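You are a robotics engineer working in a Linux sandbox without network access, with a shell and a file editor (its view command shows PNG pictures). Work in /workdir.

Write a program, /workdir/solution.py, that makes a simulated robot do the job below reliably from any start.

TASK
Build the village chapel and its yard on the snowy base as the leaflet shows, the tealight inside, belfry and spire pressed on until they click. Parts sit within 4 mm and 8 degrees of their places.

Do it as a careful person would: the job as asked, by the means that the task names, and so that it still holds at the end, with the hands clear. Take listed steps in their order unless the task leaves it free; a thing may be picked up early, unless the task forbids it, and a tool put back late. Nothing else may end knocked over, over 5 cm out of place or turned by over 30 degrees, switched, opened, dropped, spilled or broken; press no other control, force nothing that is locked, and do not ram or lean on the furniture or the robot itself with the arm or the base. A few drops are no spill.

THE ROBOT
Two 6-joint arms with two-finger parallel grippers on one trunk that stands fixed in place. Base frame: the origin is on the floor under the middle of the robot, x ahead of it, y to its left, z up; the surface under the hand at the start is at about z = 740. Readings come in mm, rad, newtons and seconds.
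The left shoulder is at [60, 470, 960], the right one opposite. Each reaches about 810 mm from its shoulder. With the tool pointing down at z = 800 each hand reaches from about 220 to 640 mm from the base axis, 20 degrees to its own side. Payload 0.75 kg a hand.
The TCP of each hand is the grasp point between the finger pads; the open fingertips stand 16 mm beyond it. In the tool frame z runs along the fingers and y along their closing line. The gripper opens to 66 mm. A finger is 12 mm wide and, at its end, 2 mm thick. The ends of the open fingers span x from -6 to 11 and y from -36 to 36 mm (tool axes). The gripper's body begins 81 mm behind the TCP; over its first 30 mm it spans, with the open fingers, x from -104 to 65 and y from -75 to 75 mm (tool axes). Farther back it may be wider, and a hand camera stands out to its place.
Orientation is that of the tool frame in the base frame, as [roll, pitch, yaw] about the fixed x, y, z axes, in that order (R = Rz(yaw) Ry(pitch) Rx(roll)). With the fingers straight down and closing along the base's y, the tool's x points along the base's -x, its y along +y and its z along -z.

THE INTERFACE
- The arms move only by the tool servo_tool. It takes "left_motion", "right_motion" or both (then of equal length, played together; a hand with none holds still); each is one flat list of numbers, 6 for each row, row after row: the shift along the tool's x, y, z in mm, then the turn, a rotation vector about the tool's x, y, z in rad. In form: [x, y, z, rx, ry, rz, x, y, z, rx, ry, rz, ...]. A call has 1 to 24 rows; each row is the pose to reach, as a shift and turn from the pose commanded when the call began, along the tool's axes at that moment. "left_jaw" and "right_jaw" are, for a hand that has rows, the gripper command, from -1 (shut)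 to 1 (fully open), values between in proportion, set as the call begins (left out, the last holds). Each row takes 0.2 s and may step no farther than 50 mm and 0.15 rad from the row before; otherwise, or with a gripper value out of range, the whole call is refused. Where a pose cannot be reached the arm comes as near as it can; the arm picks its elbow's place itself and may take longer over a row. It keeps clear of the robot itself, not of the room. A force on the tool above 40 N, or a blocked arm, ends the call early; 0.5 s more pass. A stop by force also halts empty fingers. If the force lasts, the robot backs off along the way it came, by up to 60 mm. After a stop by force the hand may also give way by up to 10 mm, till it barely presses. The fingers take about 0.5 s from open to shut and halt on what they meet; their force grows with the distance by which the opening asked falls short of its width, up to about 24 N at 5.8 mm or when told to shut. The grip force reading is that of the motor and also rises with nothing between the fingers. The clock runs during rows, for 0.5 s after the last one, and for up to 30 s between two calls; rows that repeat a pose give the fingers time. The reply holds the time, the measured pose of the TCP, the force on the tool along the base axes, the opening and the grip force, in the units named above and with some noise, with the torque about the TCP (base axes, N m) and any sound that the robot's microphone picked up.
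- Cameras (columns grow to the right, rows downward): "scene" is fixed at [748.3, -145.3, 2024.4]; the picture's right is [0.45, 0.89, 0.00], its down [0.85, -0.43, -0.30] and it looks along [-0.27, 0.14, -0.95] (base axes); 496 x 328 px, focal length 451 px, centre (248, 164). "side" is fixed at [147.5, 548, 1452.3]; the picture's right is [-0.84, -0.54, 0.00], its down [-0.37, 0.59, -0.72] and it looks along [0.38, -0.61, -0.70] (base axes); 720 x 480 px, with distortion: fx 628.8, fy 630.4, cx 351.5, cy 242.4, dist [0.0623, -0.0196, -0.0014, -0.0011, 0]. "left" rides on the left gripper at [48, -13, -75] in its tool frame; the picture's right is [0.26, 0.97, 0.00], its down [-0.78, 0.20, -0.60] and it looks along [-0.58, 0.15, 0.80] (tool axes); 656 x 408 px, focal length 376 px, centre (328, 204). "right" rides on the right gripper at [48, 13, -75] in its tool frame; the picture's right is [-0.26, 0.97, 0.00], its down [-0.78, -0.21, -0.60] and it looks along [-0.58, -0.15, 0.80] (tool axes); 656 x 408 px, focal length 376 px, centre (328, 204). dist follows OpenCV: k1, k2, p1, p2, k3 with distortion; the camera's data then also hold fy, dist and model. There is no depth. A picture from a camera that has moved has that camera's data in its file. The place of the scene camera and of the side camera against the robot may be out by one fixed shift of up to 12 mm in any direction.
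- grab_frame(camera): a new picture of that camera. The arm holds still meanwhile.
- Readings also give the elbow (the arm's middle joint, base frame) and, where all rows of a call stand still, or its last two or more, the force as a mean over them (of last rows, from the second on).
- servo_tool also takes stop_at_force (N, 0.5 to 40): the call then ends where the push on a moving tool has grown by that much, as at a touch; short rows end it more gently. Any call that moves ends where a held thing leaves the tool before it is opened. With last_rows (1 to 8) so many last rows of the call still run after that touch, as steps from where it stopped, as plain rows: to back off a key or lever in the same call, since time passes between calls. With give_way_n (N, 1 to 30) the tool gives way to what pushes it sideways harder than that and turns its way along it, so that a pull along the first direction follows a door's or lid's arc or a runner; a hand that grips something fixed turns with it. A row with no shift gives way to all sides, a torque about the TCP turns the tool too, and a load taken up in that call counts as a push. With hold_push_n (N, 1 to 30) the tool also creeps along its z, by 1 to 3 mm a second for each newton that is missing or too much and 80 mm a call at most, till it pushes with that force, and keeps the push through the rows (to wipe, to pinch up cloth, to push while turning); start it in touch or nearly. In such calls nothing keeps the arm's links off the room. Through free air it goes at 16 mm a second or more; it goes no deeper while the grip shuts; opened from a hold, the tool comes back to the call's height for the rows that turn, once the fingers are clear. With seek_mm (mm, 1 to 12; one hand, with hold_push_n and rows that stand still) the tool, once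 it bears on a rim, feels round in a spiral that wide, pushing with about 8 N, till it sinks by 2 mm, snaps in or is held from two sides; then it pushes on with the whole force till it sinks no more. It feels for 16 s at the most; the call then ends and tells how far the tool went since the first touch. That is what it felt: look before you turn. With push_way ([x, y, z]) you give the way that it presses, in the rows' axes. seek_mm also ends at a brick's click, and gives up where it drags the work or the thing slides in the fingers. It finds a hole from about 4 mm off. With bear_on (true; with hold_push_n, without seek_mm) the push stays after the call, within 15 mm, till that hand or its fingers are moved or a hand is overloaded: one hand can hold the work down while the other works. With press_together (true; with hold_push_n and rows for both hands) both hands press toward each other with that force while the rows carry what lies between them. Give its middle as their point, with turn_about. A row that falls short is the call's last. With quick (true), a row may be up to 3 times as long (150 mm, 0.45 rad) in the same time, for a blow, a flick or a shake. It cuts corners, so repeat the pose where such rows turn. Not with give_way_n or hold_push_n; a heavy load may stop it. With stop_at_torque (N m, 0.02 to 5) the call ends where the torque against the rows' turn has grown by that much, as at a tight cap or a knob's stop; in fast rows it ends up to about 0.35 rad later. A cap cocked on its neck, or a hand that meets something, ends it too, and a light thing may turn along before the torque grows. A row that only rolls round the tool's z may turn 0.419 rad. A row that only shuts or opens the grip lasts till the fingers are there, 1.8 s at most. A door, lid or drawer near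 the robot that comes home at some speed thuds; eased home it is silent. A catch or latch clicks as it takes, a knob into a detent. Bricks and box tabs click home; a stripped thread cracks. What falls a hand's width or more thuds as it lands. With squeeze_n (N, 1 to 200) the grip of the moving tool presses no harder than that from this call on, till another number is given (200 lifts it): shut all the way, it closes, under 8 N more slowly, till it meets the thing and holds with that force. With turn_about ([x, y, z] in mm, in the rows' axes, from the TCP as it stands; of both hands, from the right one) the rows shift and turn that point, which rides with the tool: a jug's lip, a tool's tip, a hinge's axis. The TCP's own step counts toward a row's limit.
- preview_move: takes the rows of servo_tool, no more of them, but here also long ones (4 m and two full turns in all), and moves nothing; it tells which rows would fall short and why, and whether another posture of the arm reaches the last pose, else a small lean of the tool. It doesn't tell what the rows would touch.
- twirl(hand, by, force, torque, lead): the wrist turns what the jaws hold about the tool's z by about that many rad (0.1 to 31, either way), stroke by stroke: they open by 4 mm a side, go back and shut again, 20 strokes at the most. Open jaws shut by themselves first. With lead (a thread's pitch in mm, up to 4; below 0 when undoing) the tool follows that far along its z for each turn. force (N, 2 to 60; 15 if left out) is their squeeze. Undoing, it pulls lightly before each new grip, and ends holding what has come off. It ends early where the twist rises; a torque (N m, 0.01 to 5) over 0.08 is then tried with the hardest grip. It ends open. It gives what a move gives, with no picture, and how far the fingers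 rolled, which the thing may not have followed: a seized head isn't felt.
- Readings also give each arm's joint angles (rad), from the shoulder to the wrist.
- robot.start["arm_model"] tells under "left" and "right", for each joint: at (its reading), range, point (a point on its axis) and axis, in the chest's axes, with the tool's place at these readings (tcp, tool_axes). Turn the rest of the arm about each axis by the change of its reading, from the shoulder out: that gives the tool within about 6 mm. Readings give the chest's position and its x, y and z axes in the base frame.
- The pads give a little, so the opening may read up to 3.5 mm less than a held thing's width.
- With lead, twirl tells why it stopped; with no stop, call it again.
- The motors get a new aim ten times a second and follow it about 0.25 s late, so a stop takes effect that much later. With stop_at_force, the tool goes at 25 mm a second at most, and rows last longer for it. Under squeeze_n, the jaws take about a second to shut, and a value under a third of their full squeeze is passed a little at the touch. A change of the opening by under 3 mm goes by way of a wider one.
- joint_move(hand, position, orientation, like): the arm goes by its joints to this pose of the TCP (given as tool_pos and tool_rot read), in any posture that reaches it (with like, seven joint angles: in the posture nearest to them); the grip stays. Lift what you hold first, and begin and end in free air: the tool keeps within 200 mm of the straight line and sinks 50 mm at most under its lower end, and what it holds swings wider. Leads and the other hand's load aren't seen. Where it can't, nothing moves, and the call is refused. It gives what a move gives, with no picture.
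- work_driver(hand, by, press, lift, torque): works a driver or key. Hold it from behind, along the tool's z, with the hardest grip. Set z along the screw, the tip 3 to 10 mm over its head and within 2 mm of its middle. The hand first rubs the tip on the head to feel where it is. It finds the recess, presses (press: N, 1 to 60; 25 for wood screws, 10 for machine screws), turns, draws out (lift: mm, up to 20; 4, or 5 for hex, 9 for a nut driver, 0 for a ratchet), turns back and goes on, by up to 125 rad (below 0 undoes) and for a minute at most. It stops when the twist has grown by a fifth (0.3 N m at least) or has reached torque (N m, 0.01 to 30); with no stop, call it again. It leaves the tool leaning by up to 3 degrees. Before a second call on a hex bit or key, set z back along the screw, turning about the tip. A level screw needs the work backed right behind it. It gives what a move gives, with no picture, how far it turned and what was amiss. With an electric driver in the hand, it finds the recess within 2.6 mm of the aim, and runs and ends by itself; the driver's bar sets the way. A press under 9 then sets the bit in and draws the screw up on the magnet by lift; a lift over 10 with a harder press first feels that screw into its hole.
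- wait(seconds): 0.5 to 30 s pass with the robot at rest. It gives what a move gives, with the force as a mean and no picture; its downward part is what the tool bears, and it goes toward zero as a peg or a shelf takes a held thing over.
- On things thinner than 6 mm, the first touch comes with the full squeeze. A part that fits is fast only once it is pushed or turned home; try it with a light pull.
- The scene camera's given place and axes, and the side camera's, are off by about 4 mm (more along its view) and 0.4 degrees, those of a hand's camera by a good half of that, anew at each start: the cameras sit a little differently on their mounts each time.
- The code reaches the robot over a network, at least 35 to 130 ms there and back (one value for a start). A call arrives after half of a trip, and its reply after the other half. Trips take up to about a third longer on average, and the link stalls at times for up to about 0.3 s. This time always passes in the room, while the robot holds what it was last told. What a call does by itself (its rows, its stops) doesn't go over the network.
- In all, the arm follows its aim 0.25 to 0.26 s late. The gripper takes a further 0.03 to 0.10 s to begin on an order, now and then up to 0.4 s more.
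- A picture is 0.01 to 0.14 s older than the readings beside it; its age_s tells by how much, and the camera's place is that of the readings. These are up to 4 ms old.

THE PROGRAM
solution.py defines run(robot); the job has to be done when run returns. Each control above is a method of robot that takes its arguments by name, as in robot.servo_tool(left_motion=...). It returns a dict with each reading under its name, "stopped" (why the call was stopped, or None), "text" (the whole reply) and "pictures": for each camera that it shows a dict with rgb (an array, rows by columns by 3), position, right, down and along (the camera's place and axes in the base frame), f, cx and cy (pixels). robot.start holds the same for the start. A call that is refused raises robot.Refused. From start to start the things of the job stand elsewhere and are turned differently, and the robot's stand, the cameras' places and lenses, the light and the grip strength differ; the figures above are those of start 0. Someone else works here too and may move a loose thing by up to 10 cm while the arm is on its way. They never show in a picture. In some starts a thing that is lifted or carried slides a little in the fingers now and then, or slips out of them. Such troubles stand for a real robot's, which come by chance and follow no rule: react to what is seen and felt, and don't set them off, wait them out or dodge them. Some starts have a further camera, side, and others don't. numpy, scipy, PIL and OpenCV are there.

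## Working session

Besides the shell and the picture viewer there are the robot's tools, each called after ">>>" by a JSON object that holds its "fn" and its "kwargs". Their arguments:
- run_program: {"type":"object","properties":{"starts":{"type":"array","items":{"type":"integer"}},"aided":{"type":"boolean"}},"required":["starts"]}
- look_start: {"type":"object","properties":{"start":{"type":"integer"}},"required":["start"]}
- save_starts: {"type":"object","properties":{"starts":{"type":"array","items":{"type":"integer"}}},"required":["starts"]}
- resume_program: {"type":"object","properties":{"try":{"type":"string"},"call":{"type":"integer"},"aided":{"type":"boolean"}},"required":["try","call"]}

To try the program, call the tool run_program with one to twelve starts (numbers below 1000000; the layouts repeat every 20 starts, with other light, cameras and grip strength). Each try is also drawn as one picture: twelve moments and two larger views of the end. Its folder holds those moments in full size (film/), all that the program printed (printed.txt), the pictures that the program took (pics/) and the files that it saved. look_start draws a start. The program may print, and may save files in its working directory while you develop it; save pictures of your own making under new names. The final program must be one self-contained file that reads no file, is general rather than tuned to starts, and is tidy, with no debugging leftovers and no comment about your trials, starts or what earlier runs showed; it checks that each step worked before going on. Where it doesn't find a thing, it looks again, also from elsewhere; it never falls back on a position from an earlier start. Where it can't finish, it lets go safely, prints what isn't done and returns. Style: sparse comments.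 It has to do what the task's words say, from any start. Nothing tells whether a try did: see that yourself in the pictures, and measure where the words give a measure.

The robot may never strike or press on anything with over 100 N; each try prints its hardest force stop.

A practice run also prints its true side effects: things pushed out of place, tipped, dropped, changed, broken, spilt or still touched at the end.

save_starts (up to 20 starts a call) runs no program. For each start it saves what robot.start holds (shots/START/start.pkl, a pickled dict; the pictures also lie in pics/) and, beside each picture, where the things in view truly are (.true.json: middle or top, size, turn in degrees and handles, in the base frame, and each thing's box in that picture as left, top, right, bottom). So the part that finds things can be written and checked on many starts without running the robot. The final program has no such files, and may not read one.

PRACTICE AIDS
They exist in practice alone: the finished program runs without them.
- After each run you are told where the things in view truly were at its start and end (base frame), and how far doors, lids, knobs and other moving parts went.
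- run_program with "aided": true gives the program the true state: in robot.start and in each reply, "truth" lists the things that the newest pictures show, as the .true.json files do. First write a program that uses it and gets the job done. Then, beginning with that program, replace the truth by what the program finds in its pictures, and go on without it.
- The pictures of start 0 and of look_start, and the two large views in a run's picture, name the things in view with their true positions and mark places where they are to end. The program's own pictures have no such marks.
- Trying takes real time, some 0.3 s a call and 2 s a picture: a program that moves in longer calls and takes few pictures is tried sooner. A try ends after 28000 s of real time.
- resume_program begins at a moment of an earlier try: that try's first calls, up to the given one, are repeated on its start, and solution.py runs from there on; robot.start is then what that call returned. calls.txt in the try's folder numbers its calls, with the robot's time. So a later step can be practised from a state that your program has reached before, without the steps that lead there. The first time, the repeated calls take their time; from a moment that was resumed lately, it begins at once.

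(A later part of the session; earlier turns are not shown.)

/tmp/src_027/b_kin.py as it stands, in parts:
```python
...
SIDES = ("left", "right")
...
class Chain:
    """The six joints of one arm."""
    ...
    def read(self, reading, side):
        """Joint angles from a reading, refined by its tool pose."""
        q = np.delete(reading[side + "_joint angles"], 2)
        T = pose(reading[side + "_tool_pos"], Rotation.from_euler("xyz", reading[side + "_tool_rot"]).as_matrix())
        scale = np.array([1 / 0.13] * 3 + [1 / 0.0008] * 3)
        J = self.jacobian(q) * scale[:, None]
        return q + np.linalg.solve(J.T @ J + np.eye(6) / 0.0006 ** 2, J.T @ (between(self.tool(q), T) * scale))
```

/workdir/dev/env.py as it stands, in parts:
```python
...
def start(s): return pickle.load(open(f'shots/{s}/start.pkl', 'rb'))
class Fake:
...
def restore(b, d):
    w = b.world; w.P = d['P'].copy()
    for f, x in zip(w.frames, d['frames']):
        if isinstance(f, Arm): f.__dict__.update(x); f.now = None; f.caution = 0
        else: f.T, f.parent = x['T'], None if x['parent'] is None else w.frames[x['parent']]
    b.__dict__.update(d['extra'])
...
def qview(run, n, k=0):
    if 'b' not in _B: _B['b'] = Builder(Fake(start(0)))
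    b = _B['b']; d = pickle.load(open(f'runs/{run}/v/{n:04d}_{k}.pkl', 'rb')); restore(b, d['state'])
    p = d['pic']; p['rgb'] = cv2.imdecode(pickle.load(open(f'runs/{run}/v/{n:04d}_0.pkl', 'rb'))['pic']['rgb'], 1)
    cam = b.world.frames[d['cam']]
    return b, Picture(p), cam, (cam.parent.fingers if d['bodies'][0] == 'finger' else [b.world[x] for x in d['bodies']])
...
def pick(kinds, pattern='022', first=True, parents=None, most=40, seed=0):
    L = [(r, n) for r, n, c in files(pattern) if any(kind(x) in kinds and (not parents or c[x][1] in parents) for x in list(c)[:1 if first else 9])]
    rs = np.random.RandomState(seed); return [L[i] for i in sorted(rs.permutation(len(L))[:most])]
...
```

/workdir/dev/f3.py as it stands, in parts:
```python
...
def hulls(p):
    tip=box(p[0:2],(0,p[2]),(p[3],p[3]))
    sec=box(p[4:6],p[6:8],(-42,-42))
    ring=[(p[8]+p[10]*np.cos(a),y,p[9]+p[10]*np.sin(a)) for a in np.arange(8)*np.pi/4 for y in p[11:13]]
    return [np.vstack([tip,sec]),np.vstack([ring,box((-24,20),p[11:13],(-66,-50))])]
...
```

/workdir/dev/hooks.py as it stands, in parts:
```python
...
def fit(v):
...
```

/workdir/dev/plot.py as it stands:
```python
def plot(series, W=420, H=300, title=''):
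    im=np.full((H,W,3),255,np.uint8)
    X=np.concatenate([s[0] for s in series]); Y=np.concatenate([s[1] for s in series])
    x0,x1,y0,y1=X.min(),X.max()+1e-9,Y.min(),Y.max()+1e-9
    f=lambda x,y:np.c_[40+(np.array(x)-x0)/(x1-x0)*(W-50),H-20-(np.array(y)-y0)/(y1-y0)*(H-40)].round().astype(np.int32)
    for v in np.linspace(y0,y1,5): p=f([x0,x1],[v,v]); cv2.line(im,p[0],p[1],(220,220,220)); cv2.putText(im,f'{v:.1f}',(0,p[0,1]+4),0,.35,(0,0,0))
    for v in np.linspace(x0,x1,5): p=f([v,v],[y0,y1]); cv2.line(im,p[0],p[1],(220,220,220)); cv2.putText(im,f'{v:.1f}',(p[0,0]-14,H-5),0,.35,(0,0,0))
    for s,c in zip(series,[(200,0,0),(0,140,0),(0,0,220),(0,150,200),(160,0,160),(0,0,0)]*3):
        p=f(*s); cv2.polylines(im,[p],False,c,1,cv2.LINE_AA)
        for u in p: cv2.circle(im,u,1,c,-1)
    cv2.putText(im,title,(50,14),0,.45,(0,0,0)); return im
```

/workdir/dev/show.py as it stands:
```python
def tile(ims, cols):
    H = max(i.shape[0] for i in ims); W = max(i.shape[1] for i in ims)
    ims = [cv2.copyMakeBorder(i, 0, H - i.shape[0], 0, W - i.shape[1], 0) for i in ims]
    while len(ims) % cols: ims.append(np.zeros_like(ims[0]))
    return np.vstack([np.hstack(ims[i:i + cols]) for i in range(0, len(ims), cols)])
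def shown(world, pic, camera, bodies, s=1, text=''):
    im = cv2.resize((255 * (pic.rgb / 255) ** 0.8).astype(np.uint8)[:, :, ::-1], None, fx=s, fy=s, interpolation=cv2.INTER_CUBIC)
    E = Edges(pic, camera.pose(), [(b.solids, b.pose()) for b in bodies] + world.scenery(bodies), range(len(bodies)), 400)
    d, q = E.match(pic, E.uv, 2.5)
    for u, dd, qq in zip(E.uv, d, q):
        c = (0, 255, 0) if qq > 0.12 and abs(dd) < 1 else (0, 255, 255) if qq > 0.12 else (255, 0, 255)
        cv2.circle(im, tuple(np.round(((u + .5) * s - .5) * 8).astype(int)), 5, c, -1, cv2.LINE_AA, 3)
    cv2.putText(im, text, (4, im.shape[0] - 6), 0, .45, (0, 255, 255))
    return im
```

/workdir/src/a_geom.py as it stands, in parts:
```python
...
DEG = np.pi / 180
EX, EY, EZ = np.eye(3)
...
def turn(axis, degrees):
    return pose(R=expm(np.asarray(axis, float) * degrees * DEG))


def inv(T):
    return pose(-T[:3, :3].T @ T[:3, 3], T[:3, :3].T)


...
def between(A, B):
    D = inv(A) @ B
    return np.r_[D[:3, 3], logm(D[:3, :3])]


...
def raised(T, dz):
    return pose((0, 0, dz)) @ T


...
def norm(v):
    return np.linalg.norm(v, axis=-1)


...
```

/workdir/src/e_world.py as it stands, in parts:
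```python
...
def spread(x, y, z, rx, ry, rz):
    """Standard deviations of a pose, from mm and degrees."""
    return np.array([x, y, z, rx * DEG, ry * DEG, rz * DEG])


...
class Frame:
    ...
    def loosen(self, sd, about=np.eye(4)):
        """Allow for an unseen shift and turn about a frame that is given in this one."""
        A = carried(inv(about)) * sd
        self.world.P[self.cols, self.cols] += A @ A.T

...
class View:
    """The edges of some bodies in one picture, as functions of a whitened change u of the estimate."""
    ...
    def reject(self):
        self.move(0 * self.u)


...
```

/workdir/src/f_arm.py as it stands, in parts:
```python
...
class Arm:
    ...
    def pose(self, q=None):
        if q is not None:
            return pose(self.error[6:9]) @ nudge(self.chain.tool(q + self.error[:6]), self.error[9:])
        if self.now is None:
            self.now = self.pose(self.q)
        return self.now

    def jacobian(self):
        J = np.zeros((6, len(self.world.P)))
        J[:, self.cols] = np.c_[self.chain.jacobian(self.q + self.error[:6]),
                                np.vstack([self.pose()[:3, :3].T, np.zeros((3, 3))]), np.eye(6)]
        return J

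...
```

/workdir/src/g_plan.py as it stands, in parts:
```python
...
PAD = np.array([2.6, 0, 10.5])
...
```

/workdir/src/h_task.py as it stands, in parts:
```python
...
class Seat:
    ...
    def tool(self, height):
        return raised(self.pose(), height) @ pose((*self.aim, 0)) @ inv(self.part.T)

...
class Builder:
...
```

View /workdir/view/m.png

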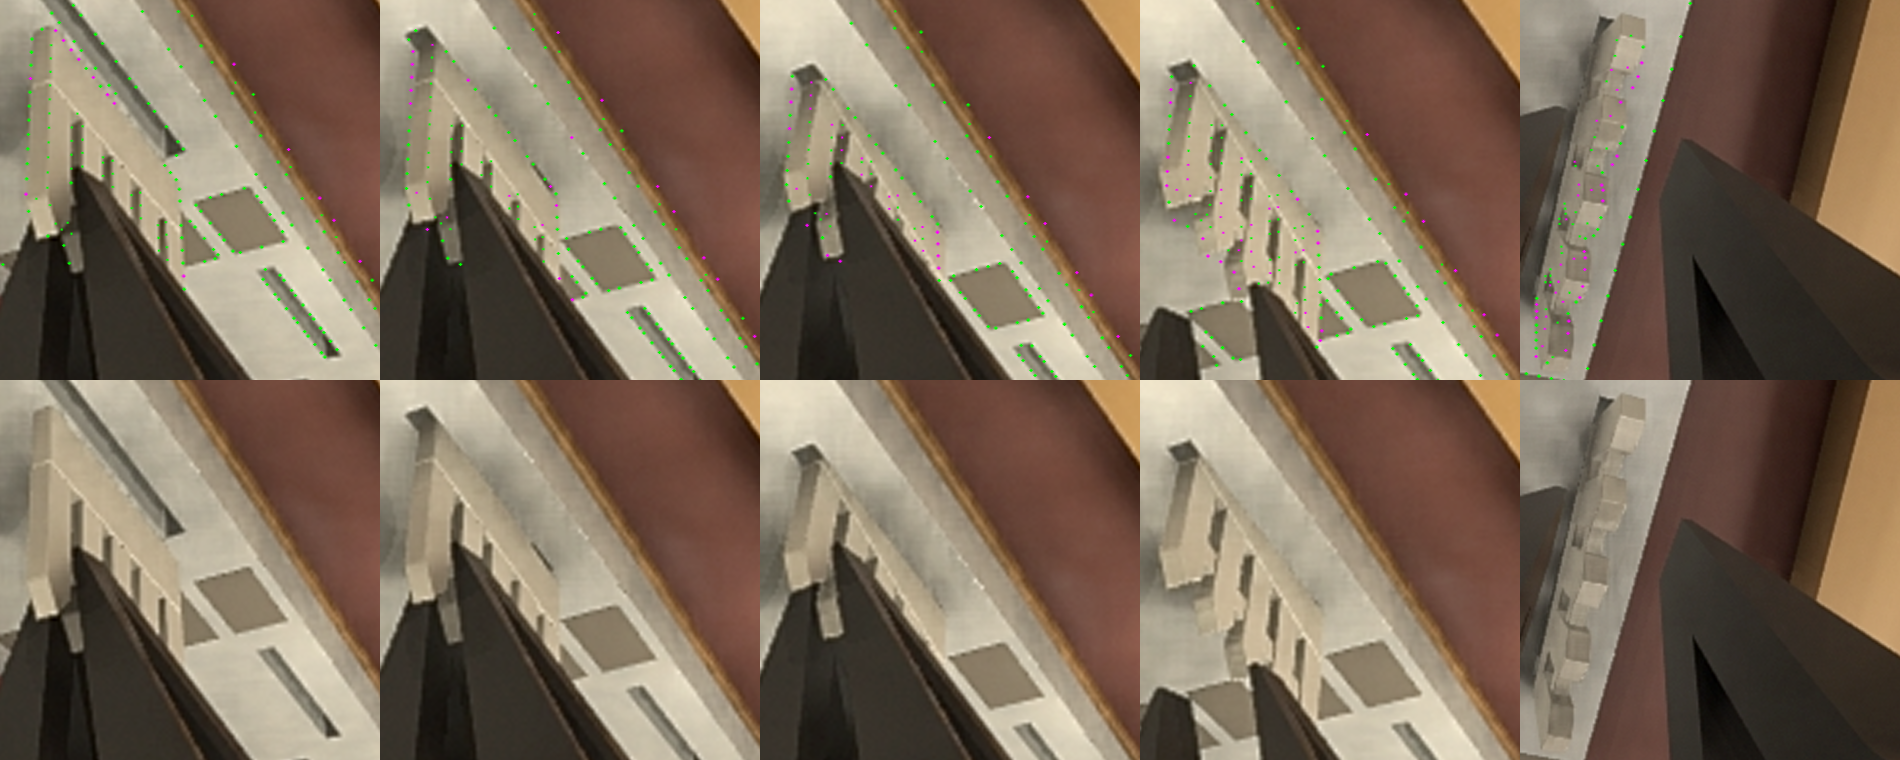

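```bash
cd /workdir; cat > dev/t1.py <<'E'
exec(open('dev/env.py').read())
for run in ('028_start29','028_start56','028_start44'):
  S = pickle.load(open(f'runs/{run}/sent.pkl','rb'))
  for side in SIDES:
    ch = Chain(side); D=[]; TAU=[]
    for s in S:
        if s['side']!=side or not s['ok']: continue
        T = ch.tool(s['q']); J = ch.jacobian(s['q']); R = T[:3,:3]
        TAU.append(J.T @ np.r_[R.T @ s['F'][:3], 1000 * R.T @ s['F'][3:]]); D.append(s['cs'][-1]-s['q'])
    D=np.array(D); TAU=np.array(TAU)/1000
    out=[]
    for i in range(6):
        k,c = np.polyfit(TAU[:,i], D[:,i], 1); r = D[:,i]-k*TAU[:,i]-c
        out.append(f'K {-1/k:6.1f} c {1000*c:5.1f} r {1000*r.std():4.1f}/{1000*D[:,i].std():4.1f}')
    print(run[4:], side[0], ' | '.join(out))
E
python dev/t1.py
```

```text
start29 l K 1328.7 c  -0.4 r  2.5/ 2.6 | K  135.4 c -19.7 r 14.3/16.0 | K  453.3 c  -7.8 r  8.8/ 9.1 | K  326.6 c  -1.0 r  6.0/ 6.1 | K  905.8 c  -0.9 r  5.7/ 5.8 | K   96.4 c  -0.3 r  4.7/ 4.7
start29 r K  647.7 c   0.5 r  2.5/ 2.6 | K  254.3 c -23.0 r 16.7/19.9 | K  330.3 c  -5.0 r  7.5/ 9.6 | K  199.2 c  -1.2 r  5.0/ 5.3 | K -6479.7 c  -3.0 r  6.4/ 6.4 | K   14.7 c   1.8 r  5.2/ 5.6
start56 l K 7205.7 c  -0.4 r  2.8/ 2.8 | K  167.0 c -21.2 r 14.7/17.0 | K  364.5 c  -3.4 r  7.3/ 8.2 | K -3648.0 c   1.9 r  4.8/ 4.8 | K  869.6 c  -3.5 r  6.0/ 6.1 | K  108.7 c  -0.8 r  5.3/ 5.3
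start56 r K  616.3 c  -0.3 r  3.3/ 3.4 | K  116.2 c -20.8 r 15.3/18.4 | K  256.2 c  -5.3 r  6.4/ 8.2 | K 1991.0 c  -0.1 r  5.1/ 5.2 | K 1058.1 c  -1.5 r  5.5/ 5.6 | K  172.5 c   1.5 r  5.2/ 5.2
start44 l K 1734.3 c   1.3 r  3.0/ 3.1 | K  159.0 c -20.7 r 16.3/18.8 | K  283.7 c  -5.5 r  9.0/10.2 | K  479.1 c   1.0 r  5.3/ 5.3 | K 1895.0 c  -1.5 r  6.1/ 6.1 | K -132.2 c   1.9 r  5.6/ 5.7
start44 r K 1230.8 c  -0.2 r  2.5/ 2.5 | K  163.8 c -21.4 r 16.2/17.8 | K  219.3 c  -7.0 r  8.5/10.2 | K  366.5 c  -0.9 r  5.1/ 5.1 | K -2910.2 c  -0.9 r  6.5/ 6.5 | K  -66.1 c   0.8 r  5.0/ 5.0
```

```bash
cd /workdir; cat > dev/t1.py <<'E'
exec(open('dev/env.py').read())
D=[]; TAU=[]; FF=[]
for f in glob.glob('runs/02[78]_*/sent.pkl'):
  S = pickle.load(open(f,'rb'))
  for side in SIDES:
    ch = Chain(side); last=None
    for s in S:
        if s['side']!=side: continue
        T = ch.tool(s['q']); J = ch.jacobian(s['q']); R = T[:3,:3]
        tau = J.T @ np.r_[R.T @ s['F'][:3], 1000 * R.T @ s['F'][3:]] / 1000; d = s['cs'][-1]-s['q']
        if last and s['ok'] and norm(s['q']-last[0])<0.04:
            D.append(d-last[1]); TAU.append(tau-last[2]); FF.append(s['F'][2])
        last=(s['q'],d,tau)
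D=np.array(D); TAU=np.array(TAU); print(len(D))
for i in range(6):
    k = abs(D[:,i])>np.percentile(abs(D[:,i]),90)
    k2 = abs(TAU[:,i])>np.percentile(abs(TAU[:,i]),90)
    print(i, 'K', -(D[k,i]@TAU[k,i])/(D[k,i]@D[k,i]), -(TAU[k2,i]@TAU[k2,i])/(D[k2,i]@TAU[k2,i]), 'corr', np.corrcoef(D[:,i],TAU[:,i])[0,1], 'sd', D[:,i].std()*1000, TAU[:,i].std())
import matplotlib; matplotlib.use('Agg'); import matplotlib.pyplot as plt
fig,ax=plt.subplots(2,3,figsize=(13,7))
for i,a in enumerate(ax.flat): a.plot(D[:,i]*1000,TAU[:,i],'.',ms=1.5); a.set_title(f'J{i+1}')
plt.savefig('view/m.png',dpi=80)
E
python dev/t1.py
```

```text
4139
0 K 68.6204292575039 1080.136415198965 corr -0.24401604014432565 sd 2.7139062573878046 0.7064155253965081
1 K 33.579832090962626 343.92582474590586 corr -0.3939401409277304 sd 18.062283401150566 1.9920582319818438
2 K 67.93376701773018 744.8824384328568 corr -0.4119372983255494 sd 8.720672605464607 1.8585279815043423
3 K 16.409616292090444 138.1044859953314 corr -0.2636262193266875 sd 4.681319014511869 0.23228018406920736
4 K 51.95353544132841 692.8584071984491 corr -0.30588325327876054 sd 6.6096199526232144 1.1858670320045248
5 K 0.8260183567869325 46.625584244313046 corr -0.10848019801398082 sd 5.497834355181585 0.03728004617781155Traceback (most recent call last):
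  File "/workdir/dev/t1.py", line 19, in <module>
    import matplotlib; matplotlib.use('Agg'); import matplotlib.pyplot as plt
    ^^^^^^^^^^^^^^^^^
ModuleNotFoundError: No module named 'matplotlib'
```

```bash
cd /workdir; cat > dev/t1.py <<'E'
exec(open('dev/env.py').read())
b = Builder(Fake(start(0)))
for d in sorted(glob.glob('runs/028_*')):
    row=[]
    for n in ('roof','belfry','spire'):
        if not os.path.exists(f'{d}/st_{n}.pkl'): continue
        restore(b, pickle.load(open(f'{d}/st_{n}.pkl','rb'))); w=b.world
        row.append((inv(w['base'].pose()) @ w[n].pose())[:3,3] - [-20,25,0])
    # later views that show the roof
    ys=[]
    for f in sorted(glob.glob(d+'/v/*_0.pkl'))[-75::9]:
        n=int(f[-10:-6]); bb,pic,cam,bodies = qview(d[5:], n); w=bb.world
        if w['spire'].parent is not w['belfry'] or w['base'] not in bodies: continue
        w['roof'].loosen(spread(.3,2.5,.5,.2,.2,.2)); v=View(w,pic,cam,[w['roof'],w['base'],w['window gable'],w['door gable']]); sh=v.fit()
        if sh.get(w['roof'],0)>0.7 and (v.E.owner==0).sum()>60: ys.append(round(w['roof'].T[1,3]-25,1))
    print(d[5:], *row, ys)
E
python dev/t1.py; for s in 54 33 58; do awk '/PLAN roof/{f=1} /PLAN tree 1/{f=0} f' runs/028_start$s/log.txt | grep "seat\|PLACED" | cut -c1-110; done
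```

```text
028_start29 [ 0.33 -0.79 44.98] [  0.35  -0.3  122.03] []
028_start33 [-0.03  1.21 44.94] [ -0.08   1.79 122.  ] [ -0.11   1.87 154.18] [np.float64(3.3)]
028_start44 [ 0.33 -1.15 44.82] [ -0.07   0.4  121.78] [  0.29   0.62 153.88] []
028_start45 [-0.13  1.03 44.75] [ -0.47   1.35 121.74] [ -0.3    1.11 153.21] []
028_start50 [ 0.38 -0.74 44.85] [  0.23  -0.54 121.87] [ -0.02  -0.13 154.14] []
028_start54 [-0.05 -0.25 44.1 ] [ -0.45   0.34 121.23] [ -0.34   1.17 153.54] [np.float64(1.1)]
028_start56 [-0.07  0.8  44.65] [ -0.12   1.15 121.88] [ -0.17   1.01 153.59] []
028_start58 [ 0.13  0.36 44.73] [ -0.08   0.98 122.07] [  0.01   2.12 154.17] [np.float64(2.7)]
[280 385s] seat [-1.06  0.11  0.83  0.01  0.15  0.1 ] [0.7 1.4 0.7] 
[281 386s] seat [-0.19  0.32 -0.63  0.15 -0.12  0.05] [-0.7 -2.   1.8] 
[284 388s] seated [ 0.05  0.71  1.73  0.29 -0.21  0.05]
[288 392s] PLACED roof [True, True] [-0.05  0.55 -0.7   0.05 -0.13  0.17]
[317 432s] seat [-0.39  0.49  2.06  0.26  0.24 -0.09] [1.6 1.2 4. ] 
[318 434s] seat [ 0.71  1.7   0.85  0.5   0.22 -0.15] [-2.7 -3.6  5.6] snap
[323 439s] PLACED belfry [True, True] [ 0.14  0.61  0.49  0.5  -0.   -0.01]
[351 475s] seat [-0.34 -0.13  0.87  0.1   0.3  -0.08] [2.2 0.4 3.4] snap
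[356 480s] PLACED spire [True, None] [-0.2   0.63  0.03 -0.58 -0.05 -0.  ]
[266 359s] seat [-0.27  1.84  0.51  0.22  0.11  0.23] [-0.4 -0.6  2.3] 
[269 361s] seated [-1.05  2.33  1.77  0.2   0.35  0.13]
[273 365s] PLACED roof [True, True] [-0.03  2.01  0.14  0.02 -0.1   0.15]
[301 404s] seat [-0.41  1.74  1.98  0.11  0.37 -0.15] [0.7 0.5 2.4] 
[302 406s] seat [-0.04  1.87  0.74  0.52  0.43  0.  ] [5.5 5.6 4.3] snap
[307 411s] PLACED belfry [True, True] [ 0.14  0.61  0.61  0.31  0.22 -0.  ]
[336 448s] seat [-0.8  -0.06  0.33 -0.46  0.3  -0.15] [0.5 0.2 5.7] snap
[341 453s] PLACED spire [True, None] [-0.01 -0.03  0.07 -0.16 -0.09  0.  ]
[267 365s] seat [-0.4   1.56  0.54  0.39  0.03  0.25] [-2.5 -2.9  4.4] 
[270 368s] seated [-0.48  0.75  0.82  0.02  0.08  0.32]
[274 372s] PLACED roof [True, True] [ 0.13  1.16 -0.07 -0.12 -0.04  0.22]
[302 411s] seat [-0.42  1.02  0.52  0.24  0.15  0.  ] [ 1.8  1.4 10.9] snap
[307 416s] PLACED belfry [True, True] [-0.02  0.38  0.72  0.17  0.07 -0.  ]
[334 457s] seat [-1.68 -0.46  0.22 -0.17  0.64  0.36] [2.8 4.4 8.5] snap
[339 462s] PLACED spire [True, None] [-1.15  0.04  0.09  0.11 -0.09  0.  ]
```

```bash
cd /workdir; cat > dev/t1.py <<'E'
exec(open('dev/env.py').read())
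def score(v): 
    k = v.E.owner == 0
    return f'{v.met[k & ~v.E.crease].sum()}/{(k & ~v.E.crease).sum()} cr {v.met[k & v.E.crease].sum()}/{(k & v.E.crease).sum()}'
ims=[]
for n in (539,545,550,554,555):
    for ang in (0, -12, -8, -4, 4, 8, 12):
        b, pic, cam, bodies = qview('028_start56', n); t = b.world['fence 2']; bodies = list(dict.fromkeys(bodies))
        held = isinstance(t.parent, Arm)
        about = inv(t.T) @ pose(PAD) if held else pose((-28 * np.sign(ang), 0, 0))
        T0 = t.T
        t.T = t.T @ about @ turn(EY, ang) @ inv(about)
        if held: t.loosen(spread(1, .1, 1, .5, 2, .3), about)
        else: t.loosen(spread(1, .1, 1, .5, 2, .3), about)
        v = View(b.world, pic, cam, bodies); sh = v.fit()
        print(n, ang, score(v) if sh else None, between(T0, t.T) * [1,1,1,57,57,57])
E
python dev/t1.py
```

```text
539 0 28/34 cr 45/45 [-0.05  0.01 -0.13  0.03 -0.13 -0.04]
539 -12 16/42 cr 20/37 [-5.88 -0.    3.13 -0.02 12.18 -0.03]
539 -8 17/42 cr 35/41 [-3.13  0.12  1.56  0.17  7.12 -0.09]
539 -4 25/39 cr 42/44 [-1.1   0.14  0.21  0.28  2.5  -0.03]
539 4 24/35 cr 40/43 [ 1.31 -0.17 -0.61 -0.3  -3.23 -0.  ]
539 8 31/44 cr 41/46 [ 2.95 -0.16 -1.05 -0.21 -6.62  0.12]
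539 12 23/48 cr 37/50 [  6.36  -0.06  -2.05  -0.03 -12.53   0.11]
545 0 20/23 cr 36/41 [-0.66 -0.12  0.11 -0.21  1.28  0.02]
545 -12 21/35 cr 21/33 [-5.73 -0.02  2.97  0.01 11.76  0.05]
545 -8 28/31 cr 35/35 [-2.92  0.1   1.67  0.17  6.06 -0.  ]
545 -4 27/31 cr 39/40 [-2.26  0.05  1.13  0.06  4.65 -0.05]
545 4 18/26 cr 31/41 [ 1.79 -0.01 -0.42 -0.03 -3.59  0.06]
545 8 20/32 cr 31/43 [ 3.53 -0.03 -1.14 -0.06 -7.45 -0.  ]
545 12 18/32 cr 27/39 [  6.18   0.02  -1.99   0.06 -12.12   0.  ]
550 0 11/20 cr 24/38 [-0.25 -0.1   0.14 -0.25  0.4  -0.11]
550 -12 26/26 cr 25/28 [-5.84  0.03  3.52 -0.07 11.68 -0.13]
550 -8 22/22 cr 29/30 [-5.   -0.33  2.71 -0.65  9.99  0.  ]
550 -4 16/21 cr 27/32 [-3.04 -0.38  1.37 -0.74  5.85 -0.05]
550 4 8/23 cr 24/39 [ 1.91 -0.02 -0.78 -0.01 -4.03 -0.03]
550 8 12/21 cr 25/40 [ 4.15 -0.03 -1.39 -0.09 -7.86 -0.09]
550 12 14/25 cr 23/36 [  5.92  -0.15  -2.12  -0.19 -11.85  -0.12]
554 0 17/28 cr 56/76 [-0.48 -0.11  0.66 -0.2  -0.36 -0.01]
554 -12 16/31 cr 26/54 [  0.56   0.2   -5.49  -0.01 -11.94  -0.02]
554 -8 13/27 cr 34/67 [ 0.05  0.06 -3.41  0.01 -7.95 -0.08]
554 -4 11/25 cr 48/75 [ 0.19 -0.05 -2.36 -0.1  -3.86 -0.19]
554 4 14/29 cr 53/78 [-0.77 -0.52 -1.02  0.08  3.   -0.08]
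554 8 12/33 cr 36/73 [-0.56 -0.2  -3.35  0.02  7.41  0.02]
554 12 16/43 cr 37/64 [-1.67 -1.34 -5.01  0.52 10.78  0.34]
555 0 19/39 cr 29/43 [ 0.6  -0.18  0.51  0.42  1.12  0.02]
555 -12 17/43 cr 25/43 [  0.68  -0.14  -5.59   0.1  -12.03   0.08]
555 -8 16/41 cr 31/44 [-0.06  0.06 -3.79  0.03 -7.91  0.13]
555 -4 11/35 cr 28/49 [ 0.22 -0.12 -1.64  0.2  -3.81  0.04]
555 4 19/39 cr 28/43 [ 0.03 -0.16 -1.01  0.27  3.03 -0.27]
555 8 17/41 cr 21/37 [-0.31 -0.17 -2.74  0.52  6.66 -0.01]
555 12 13/34 cr 18/29 [-0.42 -0.07 -5.53  0.21 11.55 -0.17]
```

```bash
cd /workdir; cat > dev/t1.py <<'E'
exec(open('dev/env.py').read())
def scores(b, pic, cam, bodies, guesses):
    body, out = bodies[0], []; kept = body.T
    for T in [kept] + guesses:
        body.T = T
        v = View(b.world, pic, cam, bodies); sh = v.fit()
        m = v.met[v.E.owner == 0] if sh else np.zeros(0)
        out.append((m.sum(), len(m), between(kept, body.T))); v.reject()
    body.T = kept
    return out
def test(run, n):
    b, pic, cam, bodies = qview(run, n); bodies = list(dict.fromkeys(bodies)); p = bodies[0]
    if isinstance(p.parent, Arm):
        p.loosen(spread(.5, .1, .5, .5, 2, .3), inv(p.T) @ pose(PAD))
        G = [pose(PAD) @ turn(EY, a) @ pose(-PAD) @ p.T for a in (-11, -5, 5, 11)]
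    else:
        w = p.hulls[0].box[p.hulls[0].box[:, 2] < 1, 0].max()
        G = [p.T @ pose((s * w, 0, 0)) @ turn(EY, s * a) @ pose((-s * w, 0, 0)) for s in (1, -1) for a in (6, 12)] + [raised(p.T, 5), raised(p.T, 10)]
    o = scores(b, pic, cam, bodies, G); sc = [m / (k + 5) for m, k, _ in o]
    far = [i for i in range(1, len(o)) if norm(o[i][2][:3] - o[0][2][:3]) > 1.5 or norm(o[i][2][3:] - o[0][2][3:]) > 2.5 * DEG]
    j = max(far, key=lambda i: sc[i], default=0)
    return p.kind, sc[0], sc[j] if j else 0, o[0][1], o[j][1], o[j][2] * [1, 1, 1, 57, 57, 57]
if __name__ == '__main__':
  for n in (545, 550, 554, 555): print(n, *test('028_start56', n))
  for kd in ('fence', 'wall', 'door gable', 'tealight', 'snowman', 'tree', 'lantern'):
    for par in (['held'], ['own'], ['base']):
        L = pick([kd], '028', parents=par, most=14 if kd != 'fence' else 40); R = [(test(*x), x) for x in L]; R = [r for r in R if r[0][3] > 20]
        if not R: continue
        gain = np.array([r[0][2] - r[0][1] for r in R])
        print(kd, par, len(R), 'calm', np.percentile([r[0][1] for r in R], [0, 10, 50]), 'gain', np.sort(gain)[-4:], [(r[1][0][9:], r[1][1]) for r, g in zip(R, gain) if g > 0.04])
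E
time python dev/t1.py
```

```text
545 fence 0.782608695652174 0.8648648648648649 64 69 [-2.46  0.07  1.24  0.1   4.98 -0.04]
550 fence 0.5396825396825397 0.8813559322033898 58 54 [-5.5  -0.13  3.14 -0.31 11.03 -0.04]
554 fence 0.6146788990825688 0.6774193548387096 104 119 [ 0.03 -0.31  9.67 -0.04  0.04 -0.04]
555 fence 0.5 0.5882352941176471 85 80 [-0.28  0.28  2.86  0.34  5.93  0.  ]
fence ['held'] 40 calm [0.64 0.77 0.85] gain [-0.02 -0.02  0.    0.04] []
fence ['own'] 40 calm [0.66 0.71 0.83] gain [-0.03 -0.01 -0.    0.01] []
fence ['base'] 40 calm [0.32 0.67 0.8 ] gain [-0.02  0.05  0.09  0.13] [('45', 642), ('56', 555), ('58', 579)]
wall ['held'] 14 calm [0.82 0.85 0.93] gain [-0.56 -0.46 -0.42 -0.38] []
wall ['own'] 14 calm [0.61 0.66 0.72] gain [0.05 0.06 0.06 0.06] [('29', 169), ('45', 205), ('54', 232), ('56', 212)]
wall ['base'] 14 calm [0.38 0.71 0.88] gain [-0.13 -0.09 -0.08 -0.04] []
door gable ['held'] 14 calm [0.74 0.76 0.84] gain [-0.31 -0.29 -0.14 -0.05] []
door gable ['own'] 14 calm [0.63 0.65 0.76] gain [-0.03 -0.01  0.01  0.01] []
door gable ['base'] 14 calm [0.75 0.76 0.8 ] gain [-0.07 -0.06 -0.04 -0.03] []
tealight ['held'] 14 calm [0.71 0.75 0.83] gain [-0.17 -0.1  -0.1  -0.05] []
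tealight ['own'] 14 calm [0.53 0.66 0.78] gain [-0.09 -0.06 -0.02 -0.01] []
tealight ['base'] 14 calm [0.7  0.73 0.87] gain [-0.07 -0.03 -0.03  0.  ] []
snowman ['held'] 14 calm [0.71 0.72 0.77] gain [-0.11 -0.04 -0.03 -0.01] []
snowman ['own'] 14 calm [0.15 0.67 0.71] gain [0.   0.01 0.02 0.07] [('58', 495)]
snowman ['base'] 14 calm [0.76 0.77 0.83] gain [0.01 0.01 0.04 0.07] [('45', 503), ('58', 511)]
tree ['held'] 14 calm [0.57 0.64 0.73] gain [-0.06 -0.05  0.    0.01] []
tree ['own'] 14 calm [0.65 0.73 0.81] gain [-0.04 -0.02  0.04  0.04] [('54', 378), ('54', 407)]
tree ['base'] 14 calm [0.68 0.69 0.77] gain [0.   0.08 0.11 0.11] [('50', 351), ('50', 402), ('58', 376)]
lantern ['held'] 14 calm [0.81 0.83 0.86] gain [-0.56 -0.55 -0.54 -0.08] []
lantern ['own'] 14 calm [0.58 0.59 0.68] gain [-0.01  0.02  0.04  0.05] [('58', 475)]
lantern ['base'] 14 calm [0.64 0.71 0.85] gain [-0.39 -0.36 -0.    0.  ] []
real	3m13.452s
user	5m32.427s
sys	0m9.400s
```

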